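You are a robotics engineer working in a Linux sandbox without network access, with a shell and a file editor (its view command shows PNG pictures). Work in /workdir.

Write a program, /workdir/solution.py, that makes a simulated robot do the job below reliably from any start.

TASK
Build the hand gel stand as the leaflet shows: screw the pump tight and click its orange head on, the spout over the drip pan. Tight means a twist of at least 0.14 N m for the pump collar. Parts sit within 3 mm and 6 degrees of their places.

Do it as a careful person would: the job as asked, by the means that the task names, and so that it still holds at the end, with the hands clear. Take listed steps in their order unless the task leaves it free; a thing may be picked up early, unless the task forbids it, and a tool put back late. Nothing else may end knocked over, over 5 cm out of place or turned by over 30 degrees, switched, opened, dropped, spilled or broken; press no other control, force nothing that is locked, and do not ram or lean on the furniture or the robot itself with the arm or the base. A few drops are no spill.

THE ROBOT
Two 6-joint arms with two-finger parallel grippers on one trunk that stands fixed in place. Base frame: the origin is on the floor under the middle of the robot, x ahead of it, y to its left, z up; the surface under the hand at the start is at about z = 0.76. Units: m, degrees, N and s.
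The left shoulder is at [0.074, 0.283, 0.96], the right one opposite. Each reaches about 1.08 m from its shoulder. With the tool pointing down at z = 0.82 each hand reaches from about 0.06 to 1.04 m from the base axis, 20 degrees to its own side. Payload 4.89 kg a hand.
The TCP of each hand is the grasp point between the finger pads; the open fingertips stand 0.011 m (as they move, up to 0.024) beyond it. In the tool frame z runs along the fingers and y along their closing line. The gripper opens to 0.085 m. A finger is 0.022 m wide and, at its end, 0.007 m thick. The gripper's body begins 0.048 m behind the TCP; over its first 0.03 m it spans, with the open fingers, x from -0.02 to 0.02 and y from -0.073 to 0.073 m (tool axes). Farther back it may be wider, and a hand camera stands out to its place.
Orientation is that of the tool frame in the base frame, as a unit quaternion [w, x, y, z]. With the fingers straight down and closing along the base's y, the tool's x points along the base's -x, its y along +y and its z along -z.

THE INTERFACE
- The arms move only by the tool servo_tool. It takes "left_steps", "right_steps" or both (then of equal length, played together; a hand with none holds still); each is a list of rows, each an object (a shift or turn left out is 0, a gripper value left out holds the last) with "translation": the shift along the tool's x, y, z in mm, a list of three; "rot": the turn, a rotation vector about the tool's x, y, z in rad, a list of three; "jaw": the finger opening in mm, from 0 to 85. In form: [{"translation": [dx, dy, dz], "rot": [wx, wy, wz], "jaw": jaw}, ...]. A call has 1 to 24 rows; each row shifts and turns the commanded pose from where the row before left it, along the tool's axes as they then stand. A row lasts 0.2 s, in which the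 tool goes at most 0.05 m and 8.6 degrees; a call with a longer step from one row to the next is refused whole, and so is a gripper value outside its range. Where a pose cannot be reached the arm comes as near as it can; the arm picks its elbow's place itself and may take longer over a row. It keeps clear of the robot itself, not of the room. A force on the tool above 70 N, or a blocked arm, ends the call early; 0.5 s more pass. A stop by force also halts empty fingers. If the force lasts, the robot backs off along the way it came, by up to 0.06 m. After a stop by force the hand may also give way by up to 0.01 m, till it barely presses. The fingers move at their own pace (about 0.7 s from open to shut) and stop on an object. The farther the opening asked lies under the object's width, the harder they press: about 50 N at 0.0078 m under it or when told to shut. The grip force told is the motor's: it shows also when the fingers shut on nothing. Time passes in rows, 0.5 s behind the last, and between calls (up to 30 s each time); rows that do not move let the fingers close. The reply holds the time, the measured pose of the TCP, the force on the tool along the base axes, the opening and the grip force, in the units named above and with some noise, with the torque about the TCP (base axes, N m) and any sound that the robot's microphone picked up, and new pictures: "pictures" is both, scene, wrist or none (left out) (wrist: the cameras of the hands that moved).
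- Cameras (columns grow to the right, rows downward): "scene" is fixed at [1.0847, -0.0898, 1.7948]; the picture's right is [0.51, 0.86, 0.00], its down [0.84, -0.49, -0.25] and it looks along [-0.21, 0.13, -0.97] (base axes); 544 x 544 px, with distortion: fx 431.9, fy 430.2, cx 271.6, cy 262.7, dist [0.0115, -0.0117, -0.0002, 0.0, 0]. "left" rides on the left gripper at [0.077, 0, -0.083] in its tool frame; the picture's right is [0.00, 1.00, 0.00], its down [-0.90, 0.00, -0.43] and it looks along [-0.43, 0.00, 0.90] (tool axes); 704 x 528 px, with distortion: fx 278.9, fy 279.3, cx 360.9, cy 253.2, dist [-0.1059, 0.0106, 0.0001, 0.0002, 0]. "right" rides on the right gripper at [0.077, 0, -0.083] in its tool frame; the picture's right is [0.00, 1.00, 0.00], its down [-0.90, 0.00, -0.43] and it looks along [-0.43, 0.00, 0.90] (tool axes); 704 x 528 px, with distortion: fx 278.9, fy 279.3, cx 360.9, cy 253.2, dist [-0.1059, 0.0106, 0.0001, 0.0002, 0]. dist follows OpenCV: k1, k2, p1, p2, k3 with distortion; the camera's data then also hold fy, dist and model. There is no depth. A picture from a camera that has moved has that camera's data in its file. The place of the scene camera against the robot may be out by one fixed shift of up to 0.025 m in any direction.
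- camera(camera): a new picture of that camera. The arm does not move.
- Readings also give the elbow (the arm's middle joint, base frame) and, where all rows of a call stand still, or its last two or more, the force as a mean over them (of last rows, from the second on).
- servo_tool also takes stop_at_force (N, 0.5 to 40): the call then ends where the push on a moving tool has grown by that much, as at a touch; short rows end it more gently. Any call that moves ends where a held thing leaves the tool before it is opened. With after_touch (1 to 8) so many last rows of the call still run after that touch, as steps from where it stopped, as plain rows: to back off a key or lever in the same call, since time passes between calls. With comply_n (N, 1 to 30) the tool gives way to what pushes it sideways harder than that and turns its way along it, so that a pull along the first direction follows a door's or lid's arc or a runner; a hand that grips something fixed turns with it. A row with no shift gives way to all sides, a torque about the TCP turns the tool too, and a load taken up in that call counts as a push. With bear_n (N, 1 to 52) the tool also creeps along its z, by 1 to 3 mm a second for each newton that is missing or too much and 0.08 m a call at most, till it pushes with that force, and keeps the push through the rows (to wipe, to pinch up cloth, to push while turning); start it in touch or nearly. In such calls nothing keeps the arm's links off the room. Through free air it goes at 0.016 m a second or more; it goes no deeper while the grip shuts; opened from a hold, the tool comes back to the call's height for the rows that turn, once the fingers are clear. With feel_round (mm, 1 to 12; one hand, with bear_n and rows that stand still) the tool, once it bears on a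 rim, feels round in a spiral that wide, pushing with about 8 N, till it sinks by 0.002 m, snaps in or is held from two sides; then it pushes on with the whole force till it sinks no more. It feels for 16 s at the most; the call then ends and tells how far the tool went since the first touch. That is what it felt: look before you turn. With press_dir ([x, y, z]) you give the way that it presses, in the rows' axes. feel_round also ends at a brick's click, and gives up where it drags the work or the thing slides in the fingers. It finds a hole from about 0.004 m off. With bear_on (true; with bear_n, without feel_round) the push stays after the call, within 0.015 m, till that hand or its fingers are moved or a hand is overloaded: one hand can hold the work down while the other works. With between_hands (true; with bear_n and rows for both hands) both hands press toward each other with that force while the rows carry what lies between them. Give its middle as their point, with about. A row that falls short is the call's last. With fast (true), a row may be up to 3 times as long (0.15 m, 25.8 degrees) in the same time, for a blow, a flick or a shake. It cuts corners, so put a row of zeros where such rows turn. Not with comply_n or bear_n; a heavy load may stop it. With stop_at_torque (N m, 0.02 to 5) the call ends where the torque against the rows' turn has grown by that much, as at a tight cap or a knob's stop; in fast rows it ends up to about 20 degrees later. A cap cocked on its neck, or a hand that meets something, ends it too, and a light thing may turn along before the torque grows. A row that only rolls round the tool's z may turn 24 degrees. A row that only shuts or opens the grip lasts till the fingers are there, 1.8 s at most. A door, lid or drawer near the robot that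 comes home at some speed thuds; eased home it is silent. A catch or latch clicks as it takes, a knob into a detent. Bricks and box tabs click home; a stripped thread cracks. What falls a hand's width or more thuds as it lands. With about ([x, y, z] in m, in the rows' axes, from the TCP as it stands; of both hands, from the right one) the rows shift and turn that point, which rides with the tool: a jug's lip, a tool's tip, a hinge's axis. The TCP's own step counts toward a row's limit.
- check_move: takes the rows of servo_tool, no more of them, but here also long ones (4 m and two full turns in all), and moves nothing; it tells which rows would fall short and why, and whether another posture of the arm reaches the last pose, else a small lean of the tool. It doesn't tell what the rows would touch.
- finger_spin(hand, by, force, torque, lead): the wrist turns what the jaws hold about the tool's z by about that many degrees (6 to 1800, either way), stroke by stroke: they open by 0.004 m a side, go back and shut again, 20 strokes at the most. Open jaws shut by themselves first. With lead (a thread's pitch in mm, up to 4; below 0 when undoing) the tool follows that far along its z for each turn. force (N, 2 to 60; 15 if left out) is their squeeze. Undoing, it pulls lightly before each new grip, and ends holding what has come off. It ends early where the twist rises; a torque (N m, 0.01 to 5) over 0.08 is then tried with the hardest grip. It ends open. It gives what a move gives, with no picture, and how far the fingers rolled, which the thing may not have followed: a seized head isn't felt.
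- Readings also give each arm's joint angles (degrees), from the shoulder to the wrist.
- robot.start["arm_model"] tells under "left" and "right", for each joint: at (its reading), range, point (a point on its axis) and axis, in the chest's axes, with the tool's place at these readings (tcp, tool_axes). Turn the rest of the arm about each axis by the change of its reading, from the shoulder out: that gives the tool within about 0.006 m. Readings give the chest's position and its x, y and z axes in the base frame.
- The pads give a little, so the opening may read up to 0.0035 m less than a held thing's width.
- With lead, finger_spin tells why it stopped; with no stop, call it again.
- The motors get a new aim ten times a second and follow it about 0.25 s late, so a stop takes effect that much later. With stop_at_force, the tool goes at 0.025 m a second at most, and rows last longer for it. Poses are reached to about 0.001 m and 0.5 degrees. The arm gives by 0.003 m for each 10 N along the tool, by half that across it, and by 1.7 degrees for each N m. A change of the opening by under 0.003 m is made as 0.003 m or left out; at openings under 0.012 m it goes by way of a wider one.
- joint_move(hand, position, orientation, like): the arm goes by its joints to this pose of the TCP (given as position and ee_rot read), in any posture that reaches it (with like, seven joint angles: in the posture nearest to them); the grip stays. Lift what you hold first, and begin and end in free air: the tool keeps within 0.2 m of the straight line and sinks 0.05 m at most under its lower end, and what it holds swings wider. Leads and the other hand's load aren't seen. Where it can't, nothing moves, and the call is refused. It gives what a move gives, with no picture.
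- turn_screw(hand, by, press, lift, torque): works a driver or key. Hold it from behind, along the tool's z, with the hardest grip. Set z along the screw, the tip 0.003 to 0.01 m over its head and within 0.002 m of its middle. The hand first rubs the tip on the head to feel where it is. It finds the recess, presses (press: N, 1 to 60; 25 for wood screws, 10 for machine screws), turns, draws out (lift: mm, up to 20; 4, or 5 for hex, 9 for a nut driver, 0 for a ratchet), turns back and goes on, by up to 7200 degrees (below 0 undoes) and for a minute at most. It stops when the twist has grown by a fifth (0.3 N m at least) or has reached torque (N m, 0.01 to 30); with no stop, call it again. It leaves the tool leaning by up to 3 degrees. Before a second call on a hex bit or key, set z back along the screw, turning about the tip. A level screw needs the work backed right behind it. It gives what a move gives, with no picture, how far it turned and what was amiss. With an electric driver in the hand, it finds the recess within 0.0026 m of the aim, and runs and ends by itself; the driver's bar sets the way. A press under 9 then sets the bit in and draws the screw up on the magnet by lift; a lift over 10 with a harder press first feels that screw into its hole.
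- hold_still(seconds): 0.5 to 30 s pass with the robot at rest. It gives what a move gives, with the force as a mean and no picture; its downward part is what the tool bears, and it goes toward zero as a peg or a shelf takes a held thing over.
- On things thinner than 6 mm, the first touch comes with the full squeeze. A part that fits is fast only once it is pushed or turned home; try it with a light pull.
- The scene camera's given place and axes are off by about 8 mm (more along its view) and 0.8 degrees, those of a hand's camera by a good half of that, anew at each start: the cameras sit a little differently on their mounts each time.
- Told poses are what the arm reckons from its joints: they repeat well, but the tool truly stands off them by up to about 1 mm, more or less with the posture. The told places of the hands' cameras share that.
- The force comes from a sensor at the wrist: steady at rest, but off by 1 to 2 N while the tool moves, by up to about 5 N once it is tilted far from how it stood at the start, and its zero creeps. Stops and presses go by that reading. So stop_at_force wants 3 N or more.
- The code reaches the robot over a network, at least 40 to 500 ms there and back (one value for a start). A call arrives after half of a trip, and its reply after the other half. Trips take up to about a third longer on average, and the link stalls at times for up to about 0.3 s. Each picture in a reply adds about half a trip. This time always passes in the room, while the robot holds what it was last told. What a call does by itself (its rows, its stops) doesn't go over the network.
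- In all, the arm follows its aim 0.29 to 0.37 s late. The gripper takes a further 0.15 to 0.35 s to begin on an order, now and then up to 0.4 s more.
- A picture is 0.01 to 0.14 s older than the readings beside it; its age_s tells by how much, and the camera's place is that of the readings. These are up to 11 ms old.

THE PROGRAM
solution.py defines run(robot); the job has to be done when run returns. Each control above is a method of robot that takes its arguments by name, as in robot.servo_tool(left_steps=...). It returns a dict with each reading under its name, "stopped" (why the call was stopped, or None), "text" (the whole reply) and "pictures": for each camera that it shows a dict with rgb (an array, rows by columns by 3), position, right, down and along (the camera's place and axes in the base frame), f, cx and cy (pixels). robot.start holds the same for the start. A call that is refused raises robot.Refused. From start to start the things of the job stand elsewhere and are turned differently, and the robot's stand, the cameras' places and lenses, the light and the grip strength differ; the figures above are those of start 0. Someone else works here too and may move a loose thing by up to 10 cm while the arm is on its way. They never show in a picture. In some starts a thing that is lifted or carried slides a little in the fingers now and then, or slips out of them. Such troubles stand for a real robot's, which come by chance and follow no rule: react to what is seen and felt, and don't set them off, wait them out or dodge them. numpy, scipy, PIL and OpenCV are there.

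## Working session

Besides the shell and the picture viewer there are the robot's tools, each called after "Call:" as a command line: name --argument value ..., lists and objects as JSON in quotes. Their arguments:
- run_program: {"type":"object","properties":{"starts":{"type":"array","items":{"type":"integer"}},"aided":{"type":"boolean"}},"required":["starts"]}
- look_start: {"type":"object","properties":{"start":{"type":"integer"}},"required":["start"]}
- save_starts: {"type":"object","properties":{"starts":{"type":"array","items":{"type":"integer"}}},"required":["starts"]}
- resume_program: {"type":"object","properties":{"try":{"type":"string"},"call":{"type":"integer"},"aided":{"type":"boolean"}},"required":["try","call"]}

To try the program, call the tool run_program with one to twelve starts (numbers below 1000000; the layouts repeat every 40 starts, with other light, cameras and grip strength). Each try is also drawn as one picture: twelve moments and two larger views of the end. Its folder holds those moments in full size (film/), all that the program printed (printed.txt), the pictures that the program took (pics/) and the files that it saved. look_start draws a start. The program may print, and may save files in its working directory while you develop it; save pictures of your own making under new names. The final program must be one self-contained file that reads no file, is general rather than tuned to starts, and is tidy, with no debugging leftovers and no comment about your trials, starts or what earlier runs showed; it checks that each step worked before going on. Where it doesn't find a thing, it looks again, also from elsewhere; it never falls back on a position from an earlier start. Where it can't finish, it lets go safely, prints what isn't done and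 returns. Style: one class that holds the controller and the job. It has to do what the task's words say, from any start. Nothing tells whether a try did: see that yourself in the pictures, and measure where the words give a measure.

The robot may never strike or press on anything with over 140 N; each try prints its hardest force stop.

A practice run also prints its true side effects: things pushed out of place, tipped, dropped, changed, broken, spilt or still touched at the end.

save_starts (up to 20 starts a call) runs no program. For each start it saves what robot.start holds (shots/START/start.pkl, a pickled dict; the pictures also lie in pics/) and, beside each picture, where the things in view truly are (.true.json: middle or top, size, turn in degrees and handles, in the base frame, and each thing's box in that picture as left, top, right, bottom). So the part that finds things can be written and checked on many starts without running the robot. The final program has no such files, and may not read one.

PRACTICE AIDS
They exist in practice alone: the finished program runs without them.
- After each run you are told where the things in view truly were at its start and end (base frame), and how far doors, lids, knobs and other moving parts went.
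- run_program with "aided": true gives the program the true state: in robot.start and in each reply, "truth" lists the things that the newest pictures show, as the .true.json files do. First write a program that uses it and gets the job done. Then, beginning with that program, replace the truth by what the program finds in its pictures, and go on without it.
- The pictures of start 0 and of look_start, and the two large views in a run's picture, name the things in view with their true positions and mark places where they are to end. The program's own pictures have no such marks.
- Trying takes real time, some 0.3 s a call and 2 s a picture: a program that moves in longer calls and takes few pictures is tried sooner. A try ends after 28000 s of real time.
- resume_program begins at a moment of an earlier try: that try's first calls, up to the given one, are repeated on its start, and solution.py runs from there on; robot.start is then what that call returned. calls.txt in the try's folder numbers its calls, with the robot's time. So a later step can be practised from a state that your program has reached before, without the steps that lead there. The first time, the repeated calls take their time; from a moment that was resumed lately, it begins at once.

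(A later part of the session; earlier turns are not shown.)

```bash
cd /workdir; cat src/m_move.py src/n_look.py src/o_search.py
```

```text
# --------------------------------------------------------------------------------------------------------- job
STAND_OFF = 50.0
LIFT = 45.0
SQUEEZE = 2.5
TIGHT = 0.2
ATTEMPTS = 10
PECKS = sorted(lattice(*[np.arange(-2, 3) * 1.1] * 2, 0), key=norm)[:13]


class GelStand:
    """The controller and the job.  A step that fails raises RuntimeError."""

    def __init__(self, robot):
        self.robot, self.state = robot, dict(robot.start)
        self.mounts = {side: np.zeros(6) for side in SIDES}
        self.greens = {side: np.log((115, 145, 118)) for side in SIDES}
        self.grasps = {name: make_grasps(name) for name in PARTS}
        self.lenses = robot.start['pictures']
        self.aim = {side: self.tool(side) for side in SIDES}
        self.things = {}  # the pose of each thing whose place is known
        self.lost = {}  # where each part that has to be looked for was last
        self.unseen = 1030.0  # the height up to which there may be things that are not known
        self.built = []
        self.tight = False
        self.held = None
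        self.random = np.random.default_rng(0)

    # ------------------------------------------------------------------------------------------------ readings
    def command(self, control, **arguments):
        try:
            self.state = getattr(self.robot, control)(**arguments)
        except self.robot.Refused as refusal:
            raise RuntimeError(f'{control} was refused: {refusal}') from refusal
        return self.state

    def tool(self, side):
        rotation = Rotation.from_quat(np.roll(self.state[side + '_ee_rot'], -1)).as_matrix()
        return pose(1000 * np.array(self.state[side + '_position']), rotation)

    def angles(self, side):
        return np.delete(self.state[side + '_joint angles'], 2)

    def gap(self, side):
        return float(np.clip(1000 * self.state[side + '_finger_gap'], 0, 85))

    def gripping(self, side):
        return self.state[side + '_finger_force'] > 4 and self.gap(side) > 1

    def force(self, side):
        return np.array(self.state.get(side + '_mean force') or self.state[side + '_wrist_force'])

    def load(self, side):
        """Balls that cover the hand and what it holds, in the tool frame."""
        balls = hand_balls(self.gap(side))
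        if self.held and self.held.side == side:
            return np.r_[balls, carry(self.held.pose, SHAPES[self.held.name].balls)]
        return balls

    def scenery(self, *without):
        """The known things, as (shape, pose)."""
        return [(SHAPES[name], T) for name, T in self.things.items() if name not in without]

    def obstacles(self, side, *without):
        """All that an arm has to keep clear of."""
        found = self.scenery(*without)
        found += [(SHAPES[room], self.things[name])
                  for name, room in (('board', 'beside'), ('leaflet', 'easel')) if name in self.things]
        found += [(SHAPES['unseen room'], pose(self.unseen * Z))] if self.unseen else []
        return found + [(SHAPES['hand room'], self.tool(other)) for other in SIDES if other != side]

    # -------------------------------------------------------------------------------------------------- motion
    def follow(self, side, path, jaw=None, rest=3, **options):
        """Moves the tool through poses, a row for each, and lets it come to rest.  Tells what stopped it."""
        rows, aims = [], [self.aim[side]]
        for goal in path:
            step = untwist(inv(aims[-1]) @ goal)
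            shift, rot = step[:3].round(1), np.radians(step[3:]).round(3)
            rows.append({'translation': shift.tolist(), 'rot': rot.tolist()})
            aims.append(aims[-1] @ twist(np.r_[shift, np.degrees(rot)]))
        rows, aims = rows + [{} for _ in range(rest)], aims + aims[-1:] * rest
        if jaw is not None:
            rows[0]['jaw'] = float(jaw)
        for first in range(0, len(rows), 24):
            stopped = self.command('servo_tool', **{side + '_steps': rows[first:first + 24]}, **options)['stopped']
            self.aim[side] = aims[min(first + 24, len(rows))]
            if stopped:  # the rows go on from where the tool stands; its turn is read less finely than it is set
                tool = self.tool(side)
                steady = apart(tool, self.aim[side])[1] < 0.7
                self.aim[side] = pose(tool[:3, 3], self.aim[side][:3, :3]) if steady else tool
            if self.held and not self.gripping(self.held.side):
                raise RuntimeError(f'the {self.held.name} is not in the hand')
            if stopped:
                return stopped
        return None

    def line(self, side, goal, step=20.0, **options):
        length, angle = apart(self.aim[side], goal)
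        count = int(max(length / step, angle / 6)) + 1
        return self.follow(side, between(self.aim[side], goal, np.arange(1, count + 1) / count), **options)

    def settle(self, side, within=0.8):
        """In free air: takes out what the tool stands off its aim."""
        goal = self.aim[side]
        for _ in range(2):
            length, angle = apart(self.tool(side), goal)
            if length > within or angle > 0.6:
                self.aim[side] = self.tool(side) if angle > 0.6 else pose(self.tool(side)[:3, 3], goal[:3, :3])
                self.line(side, goal)

    def set_jaw(self, side, opening):
        self.follow(side, [], jaw=opening, rest=3)

    def route(self, side, goal):
        """A free way for the arm to a tool pose, or None: straight pieces in joint space, by way of higher poses."""
        ends = np.array([self.tool(side), goal])
        inward = unit((np.array([60, -420 * SIDES[side], 0]) - ends[:, :3, 3]) * (1, 1, 0))
        vias = [pose(up * Z + back * inward) @ ends for up in (50, 110, 190, 280) for back in (0, 120)]
        vias += [ends @ pose(-60 * Z), pose(lattice((450, 650), (-250, 0, 250), 1200)) @ DOWN]
        nodes = np.r_[[self.angles(side), joints(side, goal)], joints(side, np.concatenate(vias))]
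        if np.isnan(nodes[1, 0]):
            return None
        balls, obstacles = self.load(side), self.obstacles(side)

        def probe(q):
            tools, arm = forward(side, q)
            return tools, clearance(np.concatenate([carry(tools, balls), arm], 1), obstacles).min(1)

        at_ends = probe(nodes[:2])[1]
        for wanted, extra in ((22, 0), (12, 20), (5, 40)):
            strays = nodes[self.random.integers(0, 2, extra)] + self.random.normal(0, 1, (extra, 6)) * (15, 12, 15, 30, 25, 60)
            q = np.r_[nodes, np.clip(strays - (0, 12, 0, 0, 0, 0), JOINT_LOW, JOINT_HIGH)]
            q = q[~np.isnan(q[:, 0])]
            q = q[(probe(q)[1] > wanted) | (np.arange(len(q)) < 2)]
            lengths = norm((q[:, None] - q) * (2, 2, 1.5, 1, 1, 0.5), axis=2) + 8
            pieces = {}
            while True:
                total, before = dijkstra(lengths, indices=0, return_predecessors=True)
                if np.isinf(total[1]):
                    break
                way = [1]
                while way[0]:
                    way.insert(0, before[way[0]])
                for a, b in zip(way, way[1:]):
                    if (a, b) not in pieces:
                        count = int(abs((q[a] - q[b]) * (1, 1, 0.8, 0.5, 0.5, 0.3)).max() / 0.6) + 2
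                        tools, room = pieces[a, b] = probe(np.linspace(q[a], q[b], count))
                        away = norm(tools[:, None, :3, 3] - ends[:, :3, 3], axis=2)
                        if (room < np.minimum((at_ends - 1.5 + 0.15 * away).min(1), wanted)).any():
                            lengths[a, b] = lengths[b, a] = np.inf
                            break
                else:
                    return [pieces[pair] for pair in zip(way, way[1:])]
        return None

    def travel(self, side, goal, way=None):
        """Takes the tool to a pose along a free way, the slower the nearer it comes to things."""
        path, way = [], way or self.route(side, goal)
        if not way:
            raise RuntimeError(f'there is no free way for the {side} arm')
        for tools, room in way:
            steps = inv(tools[:-1]) @ tools[1:]
            turned = np.degrees(Rotation.from_matrix(steps[:, :3, :3]).magnitude())
            pace = np.clip(room[1:] / 30, 0.3, 1)
            effort = np.r_[0, np.cumsum(np.maximum(norm(steps[:, :3, 3], axis=1) / 42, turned / 7.5) / pace + 1e-6)]
            marks = np.interp(np.linspace(0, effort[-1], int(effort[-1]) + 2)[1:], effort, np.arange(len(tools)))
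            for mark in marks:
                k = min(int(mark), len(steps) - 1)
                path.append(between(tools[k], tools[k + 1], mark - k))
            path.append(tools[-1])
        stopped = self.follow(side, path, rest=2)
        if stopped or max(apart(self.tool(side), goal)) > 12:
            self.aim[side] = self.tool(side)
            raise RuntimeError(f'the {side} arm did not get through: {stopped}')
        self.settle(side, 1.5)

    def park(self, side):
        goal = pose((400, -560 * SIDES[side], 1200)) @ DOWN
        if apart(self.tool(side), goal)[0] > 20:
            self.travel(side, goal)

    def use(self, side):
        """Gives an arm the room above the table."""
        for other in SIDES:
            if other != side:
                self.park(other)

    # -------------------------------------------------------------------------------------------------- looking
    def view_of(self, camera, picture):
        balls = [np.r_[carry(self.tool(side), hand_balls(self.gap(side))),
                       forward(side, self.angles(side))[1]] for side in SIDES]
        return make_view(camera, picture, self.mounts[camera], np.concatenate(balls))

    def look(self, side):
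        view = self.view_of(side, self.robot.camera(camera=side)['pictures'][side])
        view.colours, self.greens[side] = colour_shares(view.image, self.greens[side])
        view.carried = self.carried(side, self.tool(side))
        return view

    def carried(self, side, tool):
        """What the hand holds at this tool pose, as a list of (shape, pose)."""
        held = self.held
        return [(SHAPES[held.name], tool @ held.pose)] if held and held.side == side else []

    def best_view(self, side, tools, points, normals, taken):
        """Of these tool poses the one that best shows a surface, and from a side that it was not seen from."""
        balls, scenery = self.load(side), self.scenery()
        tools = tools[tools[:, 2, 2] < -0.1]
        room = room_for(side, tools, balls, self.obstacles(side)).min(1)
        tools = tools[room > min(20, max(room.max(initial=0) - 3, 4))]
        if not len(tools):
            return None
        cameras = tools @ CAMERA
        ways = cameras[:, None, :3, 3] - points
        worth, ways = np.maximum((ways * normals).sum(2), 0) / norm(ways, axis=2) ** 2, unit(ways)
        ease = np.exp(-abs((joints(side, tools) - self.angles(side)) * (1, 1, 1, 1, 1, 0.5)).max(1) / 400
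                      - (angle_between(tools[:, :3, 2], -Z) / 100) ** 2)
        for view in taken:
            aside = norm(ways - unit(view.told[:3, 3] - points), axis=2)
            worth *= np.where(in_sight(view, points, scenery), np.clip(aside, 0.15, 0.75), 1)
            ease *= np.where(view.camera == side, 0.9 + 0.1 * norm(cameras[:, :3, 0] - view.told[:3, 0], axis=1), 1)
        view = self.view_of(side, self.lenses[side])
        pixels = project(view, apply(inv(cameras), points)) - view.middle
        order = np.argsort(-ease * (worth * (abs(pixels + (0, 95)) < (270, 135)).all(2)).sum(1))[:40]
        merits = []
        for k in order:
            view.told, view.carried = cameras[k], self.carried(side, tools[k])
            view.balls = carry(tools[k], hand_balls(self.gap(side)))
            merits.append(ease[k] * worth[k] @ in_sight(view, points, scenery))
        return tools[order[np.argmax(merits)]] if max(merits) > 0 else None

    def photograph(self, side, tools, points, normals, count, taken=()):
        """Takes pictures of a surface from several of these tool poses."""
        self.use(side)
        some, views = self.random.permutation(len(points))[:250], list(taken)
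        for _ in range(count):
            goal = self.best_view(side, tools, points[some], normals[some], views)
            if goal is not None:
                tools = tools[norm(tools[:, :3] - goal[:3], axis=(1, 2)) > 1e-6]
                if way := self.route(side, goal):
                    self.travel(side, goal, way)
                    views.append(self.look(side))
        return views

    def scan(self, points, count, distance, views=()):
        """Takes pictures of a stretch of the table with both hands."""
        for side in SIDES:
            tools = self.random.permutation(around(self.random.permutation(points)[:40], distance))[:5000]
            views = self.photograph(side, tools, points, Z + 0 * points, count, views)
        return views

    def inspect(self, side, name, count, distances=(190, 250), taken=()):
        """Takes close pictures of a thing from several sides."""
        shape, T = SHAPES[name], self.things[name]
        tools = np.concatenate([around([apply(T, shape.middle)], distance) for distance in distances])
        return self.photograph(side, tools, apply(T, shape.skin + shape.normal), shape.normal @ T[:3, :3].T, count, taken)

    # ------------------------------------------------------------------------------------------------- finding
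    def find_bench(self):
        """Finds the board, the foot and the leaflet from high up.  Returns the views and the fits of board and foot."""
        for side in SIDES:
            self.line(side, pose(60 * Z) @ self.aim[side])
        for shift in ((0, 0, 0), (40, 0, 50), (-50, 0, 20)):
            views = []
            for side, s in SIDES.items():
                self.use(side)
                for goal in pose(((640, -130 * s, 1190), (700, -260 * s, 1170))) @ turn(Z, (0, 90 * s)) @ DOWN:
                    self.travel(side, pose(shift) @ goal)
                    views.append(self.look(side))
            fits = find_board(views)
            if fits and min(fit.match for fit in fits) > 0.55:
                leaflet = find_leaflet(views, fits[0].pose)
                if leaflet.match > 0.4:
                    self.things.update(board=fits[0].pose, foot=fits[1].pose, leaflet=leaflet.pose)
                    return views, fits
        raise RuntimeError('the board with the foot and the leaflet was not found')

    def table(self):
        """Points over the board and the table round it."""
        return apply(self.things['board'], lattice(np.linspace(-290, 270, 15), np.linspace(-450, 490, 22), 20))

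    def survey(self):
        """Finds all things, and measures how the cameras sit on the hands."""
        views, fits = self.find_bench()

        def calibrate(spans, *without):
            fit_edges(fits, views, self.scenery('board', 'foot', *without), spans, calibrate=True)
            self.things.update(board=fits[0].pose, foot=fits[1].pose)

        self.unseen = 970.0
        views = self.scan(self.table(), 6, 330, views)
        calibrate((9, 7, 5, 3, 2, 2))
        post = guess(SHAPES['post'], self.things['board'] @ pose((-95, -150, 11)), (1, 1, 0.3, 1, 1, 3))
        fit_edges([post], views, self.scenery(), (4, 3, 2, 2))
        if post.match > 0.55:
            self.things['post'] = post.pose
        self.things.update(find_parts(PLAINEST_FIRST, views, self.things, self.table(), 0.55))
        self.lost = {name: None for name in PARTS if name not in self.things}
        self.search()
        close = [view for side in SIDES for view in self.inspect(side, 'foot', 3)]
        views += close
        calibrate((4, 3, 2, 2))
        self.review(close)

    def lose(self, name, T):
        self.things.pop(name, None)
        self.lost[name] = apply(T, SHAPES[name].middle)[:2]

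    def search(self, views=()):
        """Looks for the lost parts: in the views at hand, round where they were, then on the whole table."""
        stretches = [lattice(x + np.linspace(-170, 170, 11), y + np.linspace(-170, 170, 11), TABLE + 20)
                     for x, y in (spot for spot in self.lost.values() if spot is not None)]
        tries = [(points, 0, 0, 0.68) for points in stretches if views] + [(points, 3, 280, 0.62) for points in stretches]
        for points, count, distance, least in tries + [(self.table(), 6, distance, 0.55) for distance in (330, 280)]:
            if self.lost and count:
                for side in SIDES:
                    self.park(side)
                self.unseen = self.unseen or 900.0
                views = self.scan(points, count, distance)
            if self.lost and views:
                found = find_parts([name for name in PLAINEST_FIRST if name in self.lost], views, self.things, points, least)
                self.things.update(found)
                self.lost = {name: spot for name, spot in self.lost.items() if name not in found}
        if self.lost:
            raise RuntimeError('not found: ' + ', '.join(self.lost))
        self.unseen = None

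    def review(self, views, *without):
        """Checks the loose parts that the views show, and looks for those that have gone from their places."""
        for name in [name for name in PARTS if name in self.things and name not in (*self.built, *without)]:
            found = guess(SHAPES[name], self.things[name], (1, 1, 1, 1, 1, 1))
            fit_edges([found], views, self.scenery(name), (4, 3, 2))
            if found.seen > 150 and found.match < 0.45:
                self.lose(name, found.pose)
            elif found.seen > 150 and found.match > 0.65:
                self.things[name] = found.pose
        self.search(views)

    def locate(self, side, name):
        """Measures a loose part from close by, and finds it anew if it has been moved.  Returns the views."""
        for _ in range(3):
            views = self.inspect(side, name, 2)
            found = polish(SHAPES[name], self.things[name], views, self.scenery(name))
            if found.match > 0.58 and found.seen > 100:
                self.things[name] = found.pose
                self.review(views, name)
                return views
            self.lose(name, self.things[name])
            self.search(views)
        raise RuntimeError(f'the {name} does not show well enough')

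    def measure(self, names, views):
        """Measures the foot and these parts on it.  Returns their fits."""
        fits = {}
        for name in dict.fromkeys(['foot', *names]):
            doubt = (2, 2, 0.2, 0.05, 0.05, 1) if name == 'foot' else (2, 2, 1, 1, 1, 2)
            fits[name] = guess(SHAPES[name], self.things[name], doubt, self.things[name])
        fit_edges(list(fits.values()), views, self.scenery(*fits), (5, 3, 2, 2))
        if fits['foot'].seen > 300 and fits['foot'].match < 0.4:
            raise RuntimeError('the foot is not where it was')
        self.things.update({name: fit.pose for name, fit in fits.items() if fit.seen > 60 and fit.match > 0.45})
        return fits
```

```bash
cd /workdir; cat src/p_plan.py src/q_hand.py src/r_job.py
```

```text
    # ------------------------------------------------------------------------------------------------ planning
    def seat(self, name):
        """Where a part belongs, as the foot stands."""
        if name == 'foot':
            return self.things['foot']
        return self.things['foot'] @ pose(-THREAD * (name == 'pump' and self.tight) * Z) @ PARTS[name].seat

    def seat_on(self, name, mate):
        """Where a part belongs, as the part that takes it really stands."""
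        nominal, T, top = self.seat(mate), self.things[mate], SHAPES[mate].high[2] * Z
        shift = (apply(T, top) - apply(nominal, top)) * (1, 1, 0)
        yaw = untwist(inv(nominal) @ T)[5] if mate in ('pan', 'cradle') else 0
        return pose(shift) @ nominal @ turn(Z, yaw) @ inv(nominal) @ self.seat(name)

    def lift(self, name, T):
        """How far a part has to be raised from this pose to come free."""
        x, y, z = T[:3, 3] - self.seat(name)[:3, 3]
        return max(LIFT, PARTS[name].rise + 20 - z) if np.hypot(x, y) < 15 else LIFT

    def rate(self, name, grasps, T, useful=True):
        """What each grasp of a part at this pose costs each arm, and the tool poses that go with the costs."""
        tools = (T @ PARTS[name].same)[:, None] @ grasps['tool']
        level = (tools[..., 2, 2] < 0.05) & (abs(tools[..., 2, 1]) < 0.8)
        costs, chosen = [], []
        for side, wanted in zip(SIDES, np.broadcast_to(useful, (2, len(grasps)))):
            obstacles = self.obstacles(side, name)
            room = np.where((wanted & level)[..., None], (12.0, 30.0), 0)
            for width in np.unique(grasps['width']):
                shut, wide = hand_balls(width), hand_balls(opening_for(width))
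                checks = [(0, 0, shut), (0, 0, wide), (0, STAND_OFF, wide), (0, STAND_OFF / 2, wide)]
                for up, back, balls in checks + [(up, 0, shut) for up in np.arange(self.lift(name, T), 5, -22)]:
                    open_ = (room > LEAST_ROOM).all(-1) & (grasps['width'] == width)
                    room[open_] = np.minimum(room[open_], room_for(
                        side, pose(up * Z) @ tools[open_] @ pose(-back * Z), balls, obstacles))
            cost = awkwardness(side, tools, room)
            costs.append(cost.min(0))
            chosen.append(tools[cost.argmin(0), np.arange(len(grasps))])
        return SimpleNamespace(cost=np.array(costs), tool=np.array(chosen))

    def resting_places(self, name):
        """Free poses on the board in which to put a part down and take it anew."""
        shape, board, others = SHAPES[name], self.things['board'], self.scenery(name)
        spots = apply(board, lattice(np.linspace(-100, 100, 7), np.linspace(-285, 285, 16), BOARD))
        rings = np.multiply.outer(np.arange(10, 130, 12), turn(Z, np.arange(0, 360, 12.0))[:, :3, 0])
        probes = spots[:, None, None] + rings + 15 * Z
        free = clearance(np.pad(probes, [(0, 0)] * 3 + [(0, 1)]), others).min(2) > 13
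        merit = np.cumprod(free, 1).sum(1) - norm(spots[:, :2] - (700, 0), axis=1) / 120
        places = []
        for _ in range(3):
            spot = spots[merit.argmax()]
            merit[norm(spots - spot, axis=1) < 130] = -np.inf
            for up in PARTS[name].rests:
                places += [T for T in pose(spot) @ resting(shape, up, range(0, 360, 45))
                           if clearance(carry(pose(15 * Z) @ T, shape.balls), others).min() > 10]
        return places

    def plan(self, name, aside=False):
        """The next leg of a part's way to its seat: the arm, the grasp, and the pose in which to let go.
        With aside it leads to a resting place in any case."""
        grasps, T = self.grasps[name], self.things[name]
        if self.rate(name, grasps, T).cost.min() > 9:
            more = make_grasps(name, scant=True)
            grasps = np.r_[grasps, more[np.isfinite(self.rate(name, more, T).cost).any(0)]]
        nodes = [self.rate(name, grasps, T), self.rate(name, grasps, self.seat(name), grasps['firm'])]
        known = np.isfinite(nodes[0].cost) | np.isfinite(nodes[1].cost)
        for useful, enough in ((None, 28), (known, 50), (True, np.inf)):
            if useful is not None and all(np.isfinite(node.cost).any() for node in nodes[:2]):
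                nodes[2:] = [self.rate(name, grasps, place, useful) for place in self.resting_places(name)]
            legs = {(a, b): nodes[a].cost + nodes[b].cost + grasps['strain'] * (1 if b == 1 else 0.3)
                    for a in range(len(nodes)) for b in range(1, len(nodes))}
            lengths = np.full((len(nodes), len(nodes)), np.inf)
            for pair, costs in legs.items():
                lengths[pair] = np.inf if aside and pair == (0, 1) else costs.min() + 6
            total, before = dijkstra(lengths, indices=0, return_predecessors=True)
            if total[1] < enough:
                break
        if np.isinf(total[1]):
            raise RuntimeError(f'there is no way to take the {name} and fit it')
        stop = 1
        while before[stop]:
            stop = before[stop]
        arm, k = np.unravel_index(legs[0, stop].argmin(), legs[0, stop].shape)
        held = inv(grasps['tool'][k])
        return SimpleNamespace(name=name, side=list(SIDES)[arm], width=grasps['width'][k], pose=held, cost=total[1],
                               start=nodes[0].tool[arm, k] @ held, goal=nodes[stop].tool[arm, k] @ held, final=stop == 1)

    def in_the_way_later(self):
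        """The parts that would be hard to reach once those before them are built in."""
        now, names = dict(self.things), []
        for name in PARTS:
            if name != 'pan' and self.rate(name, self.grasps[name], now[name]).cost.min() > 12:
                names.append(name)
            self.things[name] = self.seat(name)
        self.things = now
        return names

    def from_above(self, point, gap, turns, name):
        """The arm and the tool pose to work on a part from above, with room to turn through these angles."""
        options = []
        for side in SIDES:
            poses = pose(point) @ turn(Z, np.arange(0, 360, 10.0)) @ DOWN
            tools = pose(np.outer((0, 25, STAND_OFF), Z))[:, None, None] @ poses @ turn(Z, turns)[:, None]
            tools = tools.reshape(-1, 4, 4)
            room = room_for(side, tools, hand_balls(gap), self.obstacles(side, name))
            options += zip(awkwardness(side, tools, room).reshape(-1, len(poses)).max(0), [side] * len(poses), poses)
        cost, side, tool = min(options, key=lambda option: option[0])
        if np.isinf(cost):
            raise RuntimeError(f'there is no room for a hand over the {name}')
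        return side, tool

    # ------------------------------------------------------------------------------------------------ handling
    def come_in(self, side, tool, opening):
        """Brings the open hand in front of a tool pose."""
        self.use(side)
        self.set_jaw(side, opening)
        self.travel(side, tool @ pose(-STAND_OFF * Z))

    def reach(self, side, tool):
        """Goes the last stretch to a tool pose, feeling its way."""
        self.line(side, tool @ pose((5 - STAND_OFF) * Z), step=3, rest=0)
        if self.line(side, tool, step=3, stop_at_force=6) and apart(self.tool(side), tool)[0] > 2.5:
            self.back_out(side)
            raise RuntimeError('the fingers met something')

    def back_out(self, side):
        self.line(side, self.aim[side] @ pose(-STAND_OFF * Z), step=10)

    def pick(self, name, aside=False):
        """Takes a part and lifts it."""
        side, shape = self.plan(name, aside).side, SHAPES[name]
        views = self.locate(side, name)
        leg = self.plan(name, aside)
        if leg.side != side:
            side, views = leg.side, self.inspect(leg.side, name, 2)
        self.come_in(side, leg.start @ inv(leg.pose), opening_for(leg.width))
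        last = [self.look(side)]
        fits = [guess(shape, leg.start, (1.5, 1.5, 1.5, 1.5, 1.5, 1.5)) for _ in range(2)]
        for fit, some in zip(fits, (last, views + last)):
            fit_edges([fit], some, self.scenery(name), (3, 2, 2))
        if fits[0].match < 0.45:
            self.lose(name, leg.start)
            self.search(last)
            raise RuntimeError(f'the {name} has been moved')
        start = fits[1].pose
        self.reach(side, start @ inv(leg.pose))
        self.set_jaw(side, leg.width - SQUEEZE)
        # The jaws centre the part between them, but leave it where it is along the pads.
        leg.pose = pose((inv(self.tool(side)) @ start @ inv(leg.pose))[:3, 3] * (1, 0, 1)) @ leg.pose
        self.held = leg
        del self.things[name]
        self.line(side, pose(self.lift(name, start) * Z) @ self.aim[side], step=6)
        self.check_hold(self.look(side))

    def check_hold(self, view):
        """Measures how the part sits between the fingers."""
        held, tool = self.held, self.tool(self.held.side)
        view = SimpleNamespace(**{**vars(view), 'carried': []})
        fits = []
        for doubt, spans in (((0.5, 0.5, 0.5, 1, 3, 1), (4, 3, 2, 2)), ((3, 0.5, 3, 1, 8, 1), (16, 10, 6, 3, 2, 2))):
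            fits.append(guess(SHAPES[held.name], tool @ held.pose, doubt, tool))
            fit_edges(fits[-1:], [view], self.scenery(), spans)
        stayed, slid = fits
        found = slid if slid.match > stayed.match + 0.08 else stayed
        if found.match < 0.4:
            raise RuntimeError(f'the {held.name} does not sit in the hand as it should')
        held.pose = inv(tool) @ found.pose

    def let_go(self):
        held, self.held = self.held, None
        self.things[held.name] = self.tool(held.side) @ held.pose
        self.set_jaw(held.side, opening_for(held.width))
        self.back_out(held.side)

    def put_down(self, goal):
        """Sets the held part down at a pose."""
        held = self.held
        self.travel(held.side, pose(LIFT * Z) @ goal @ inv(held.pose))
        with contextlib.suppress(RuntimeError):
            self.check_hold(self.look(held.side))
        tool = goal @ inv(held.pose)
        if not self.line(held.side, pose(5 * Z) @ tool, step=3, stop_at_force=5):
            self.line(held.side, pose(-8 * Z) @ tool, step=1, stop_at_force=4)
        self.let_go()

    def empty_hand(self):
        """After a step went wrong: puts down what is held, and finds what is missing."""
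        held = self.held
        if held and self.gripping(held.side):
            grasp = np.array([(inv(held.pose), held.width, 0, False)], self.grasps[held.name].dtype)
            arm = list(SIDES).index(held.side)
            places = [self.rate(held.name, grasp, T) for T in self.resting_places(held.name) + [held.start]]
            best = min(places, key=lambda place: place.cost[arm, 0])
            self.put_down(best.tool[arm, 0] @ held.pose if np.isfinite(best.cost[arm, 0]) else held.start)
        elif held:
            self.held = None
            self.lose(held.name, self.tool(held.side) @ held.pose)
            self.line(held.side, pose(STAND_OFF * Z) @ self.aim[held.side], step=5, stop_at_force=10)
        self.search()

    # ------------------------------------------------------------------------------------------------- fitting
    def line_up(self):
        """Brings the held part over its seat, and measures it and what takes it.
        Returns the pose in which it has to pass each of its gates, taken down to the height of the seat."""
        held = self.held
        name, side, gates = held.name, held.side, PARTS[held.name].gates
        twin, mates = inv(self.seat(name)) @ held.goal, [mate for mate, _ in gates]

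        def hover():
            return pose((PARTS[name].rise + 14) * Z) @ self.seat_on(name, mates[0]) @ twin @ inv(held.pose)

        points, normals = [], []
        for mate, height in gates:
            shape, T = SHAPES[mate], self.things[mate]
            near = np.argsort(norm(apply(T, shape.skin) - apply(self.seat(name), height * Z), axis=1))[:300]
            points.append(apply(T, (shape.skin + shape.normal)[near]))
            normals.append(shape.normal[near] @ T[:3, :3].T)
        tools = pose(lattice((-60, -30, 0, 30, 60), (-60, -30, 0, 30, 60), (15, 45))) @ hover()
        views = self.photograph(side, tools, np.concatenate(points), np.concatenate(normals), 2)
        if views:
            self.check_hold(views[-1])
            self.measure(mates, views)
        self.travel(side, hover())
        views.append(self.look(side))
        self.check_hold(views[-1])
        self.measure(mates, views)
        return [(self.seat_on(name, mate) @ twin, height) for mate, height in gates]

    def height(self):
        """How far the held part is above its seat."""
        return (self.tool(self.held.side) @ self.held.pose - self.seat(self.held.name))[2, 3]

    def lower(self, gates, aside, floor):
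        """Lowers the held part through its gates till it meets something: gently at each gate, firmly between."""
        held, height = self.held, self.height()
        for place, gate in gates + [(gates[-1][0], floor)]:
            for level, step, force in ((gate + 4, 2.5, 10), (gate - 5, 0.7, 4)):
                if level < height - 0.5:
                    height = level
                    if self.line(held.side, pose(aside + level * Z) @ place @ inv(held.pose), step, stop_at_force=force):
                        return

    def insert(self):
        """Puts the held part in its seat.  Where it does not go in, it backs off and tries again a little aside."""
        held, gates = self.held, self.line_up()
        side, (place, level) = held.side, gates[0]
        floor = 8 if held.name == 'head' else 0
        for peck in PECKS:
            aside = self.things['foot'][:3, :3] @ peck
            self.line(side, pose(aside + (level + 4) * Z) @ place @ inv(held.pose), step=3)
            self.settle(side)
            self.lower(gates, aside, floor)
            height = self.height()
            if self.click_on() if held.name == 'head' else height < 2.5:
                return self.let_go()
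            place, gate = min([gate for gate in gates if gate[1] > height - 3] or gates[:1], key=lambda gate: gate[1])
            level = max(gate, height) if height > gate - 12 else height + 2
            self.line(side, pose((level + 4 - height) * Z) @ self.aim[side], step=2)
        self.line(side, pose((PARTS[held.name].rise + 20 - self.height()) * Z) @ self.aim[side], step=3)
        raise RuntimeError(f'the {held.name} does not go in')

    def press(self, side, limit):
        """Pushes down in small steps till something clicks or the force is at the limit, and eases off.
        Tells how far the tool sank."""
        rest, top = self.force(side)[2], self.tool(side)[2, 3]
        for _ in range(25):
            clicked = bool(self.state.get('heard'))
            self.line(side, pose(-2.5 * Z) @ self.aim[side])
            if clicked or self.force(side)[2] - rest > limit or top - self.tool(side)[2, 3] > 12:
                break
        sunk = top - self.tool(side)[2, 3]
        for _ in range(8):
            push = self.force(side)[2] - rest
            if push > 3:
                self.line(side, pose(0.35 * push * Z) @ self.aim[side], step=3)
        self.aim[side] = pose(self.tool(side)[:3, 3], self.aim[side][:3, :3])
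        return sunk

    def click_on(self):
        """Pushes the held head onto the pump's stem as hard as the grip allows.  Tells whether the stem took it."""
        side = self.held.side
        self.set_jaw(side, 0)
        return self.press(side, min(self.state[side + '_finger_force'] - 4, 42)) > 2.5

    def press_home(self):
        """Presses the head the rest of the way with the fingertips."""
        top = apply(self.things['head'], (SHAPES['head'].high[2] + fingertip(0)) * Z)
        side, tool = self.from_above(top, 0, [0.0], 'head')
        self.come_in(side, tool, 0)
        self.line(side, pose(5 * Z) @ tool, step=3, stop_at_force=6)
        if self.line(side, pose(-6 * Z) @ tool, step=0.7, stop_at_force=4):
            self.press(side, 55)
        self.back_out(side)

    def screw(self):
        """Turns the pump's collar, stroke by stroke, till the twist at the wrist shows that it is tight."""
        width, stroke = 2 * SHAPES['pump'].half[0, 0], np.linspace(-35, 35, 21)
        grip = (2 + fingertip(width)) * Z
        side, tool = self.from_above(apply(self.seat_on('pump', 'pump'), grip), width + 10, stroke[::4], 'pump')
        path = tool @ turn(Z, stroke) @ pose(np.outer(stroke - stroke[0], Z) * PITCH / 360)
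        self.come_in(side, path[0], width + 10)
        self.reach(side, path[0])
        zeros = []
        for _ in range(16):
            zeros.append(self.state[side + '_ft_torque'][2])
            self.set_jaw(side, width - SQUEEZE - 1)
            if not self.gripping(side):
                break
            if self.follow(side, path[1:], stop_at_torque=0.06):
                self.tight = self.tighten(side, path, np.mean(zeros[-4:]))
            if self.tight:  # the twist has pushed the bottle to the end of its play
                middle = pose(apply(self.things['foot'] @ PARTS['pump'].seat, grip), self.aim[side][:3, :3])
                self.follow(side, pose(np.outer((1.5, 1.5, 0), Z)) @ middle @ turn(Z, -4))
            self.set_jaw(side, width + 10)
            if self.tight:
                break
            self.line(side, path[0])
            self.settle(side)
        self.back_out(side)
        if not self.tight:
            raise RuntimeError('the pump does not get tight')
        self.things['pump'] = self.seat('pump')

    def tighten(self, side, path, zero):
        """Goes on along the stroke in small steps.  Tells whether the twist has become enough."""
        done = np.argmin([apart(self.tool(side), tool)[1] for tool in path])
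        for tool in between(path[done], path[-1], np.linspace(0, 1, 2 * (len(path) - done) - 1)[1:]):
            self.follow(side, [tool])
            if self.state[side + '_ft_torque'][2] - zero > TIGHT:
                return True
        return False

    # ----------------------------------------------------------------------------------------------- the steps
    def offset(self, name):
        """How far a part is from its seat: across, in height, and in degrees."""
        seat, T = self.seat(name), self.things[name]
        if name == 'pump':
            T = pose(T[:3, 3], align(Z, T[:3, 2])[:3, :3] @ seat[:3, :3])
        x, y, z = apply(T, SHAPES[name].middle) - apply(seat, SHAPES[name].middle)
        return np.hypot(x, y), z, apart(seat, T)[1]

    def seated(self, name):
        across, height, angle = self.offset(name)
        return across < 3.5 and abs(height) < 2.5 and angle < 6

    def check(self, side, name):
        """Looks at a part that should be in its seat, and tells whether it is."""
        twins = self.things[name] @ PARTS[name].same
        self.things[name] = min(twins, key=lambda T: sum(apart(T, self.seat(name))))
        if name == 'pump':
            self.things[name] = pose(self.things[name][:3, 3], self.seat(name)[:3, :3])
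        if self.offset(name)[0] > 10:
            return False
        views = self.inspect(side, name, 2)
        found = self.measure([name], views)[name]
        if found.match < 0.45:
            found = polish(SHAPES[name], self.things[name], views, self.scenery(name))
            if found.match > 0.55:
                self.things[name] = found.pose
            return False
        return self.seated(name)

    def nearest_arm(self, name):
        return 'left' if self.things[name][1, 3] > 0 else 'right'

    def install(self, name):
        """Brings a part a step nearer to its seat.  Tells whether it is there."""
        side = self.nearest_arm(name)
        if self.offset(name)[0] > 10 or not self.check(side, name):
            self.pick(name)
            side = self.held.side
            if not self.held.final:
                self.put_down(self.held.goal)
                return False
            self.insert()
            if not self.check(side, name):
                across, height, _ = self.offset(name)
                if name != 'head' or across > 4 or not 0 < height < 9:
                    return False
                self.press_home()
                return self.check(side, name)
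        if name == 'pump' and not self.tight:
            self.screw()
            return self.check(side, name)
        return True

    def put_aside(self, name):
        self.pick(name, aside=True)
        self.put_down(self.held.goal)
        return True

    def insist(self, step, name, attempts=ATTEMPTS):
        """Repeats a step till it tells that it is done."""
        for _ in range(attempts):
            try:
                self.empty_hand()
                if step(name):
                    return True
            except RuntimeError as trouble:
                print(f'{name}: {trouble}')
        return False

    def build(self):
        self.survey()
        for name in self.in_the_way_later():
            self.insist(self.put_aside, name, 3)
        for name in PARTS:
            if not self.insist(self.install, name):
                raise RuntimeError(f'the {name} could not be fitted')
            self.built.append(name)

    def finish(self):
        """Leaves the hands empty and clear of the stand."""
        if self.held:
            with contextlib.suppress(RuntimeError):
                self.empty_hand()
        for side in SIDES:
            with contextlib.suppress(RuntimeError):
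                self.park(side)

    def run(self):
        try:
            self.build()
        except RuntimeError as trouble:
            print(f'Stopped: {trouble}.')
        self.finish()
        missing = [name for name in PARTS if name not in self.built]
        print('Not done: ' + ', '.join(missing) + '.' if missing else 'The stand is built.')


def run(robot):
    GelStand(robot).run()
```

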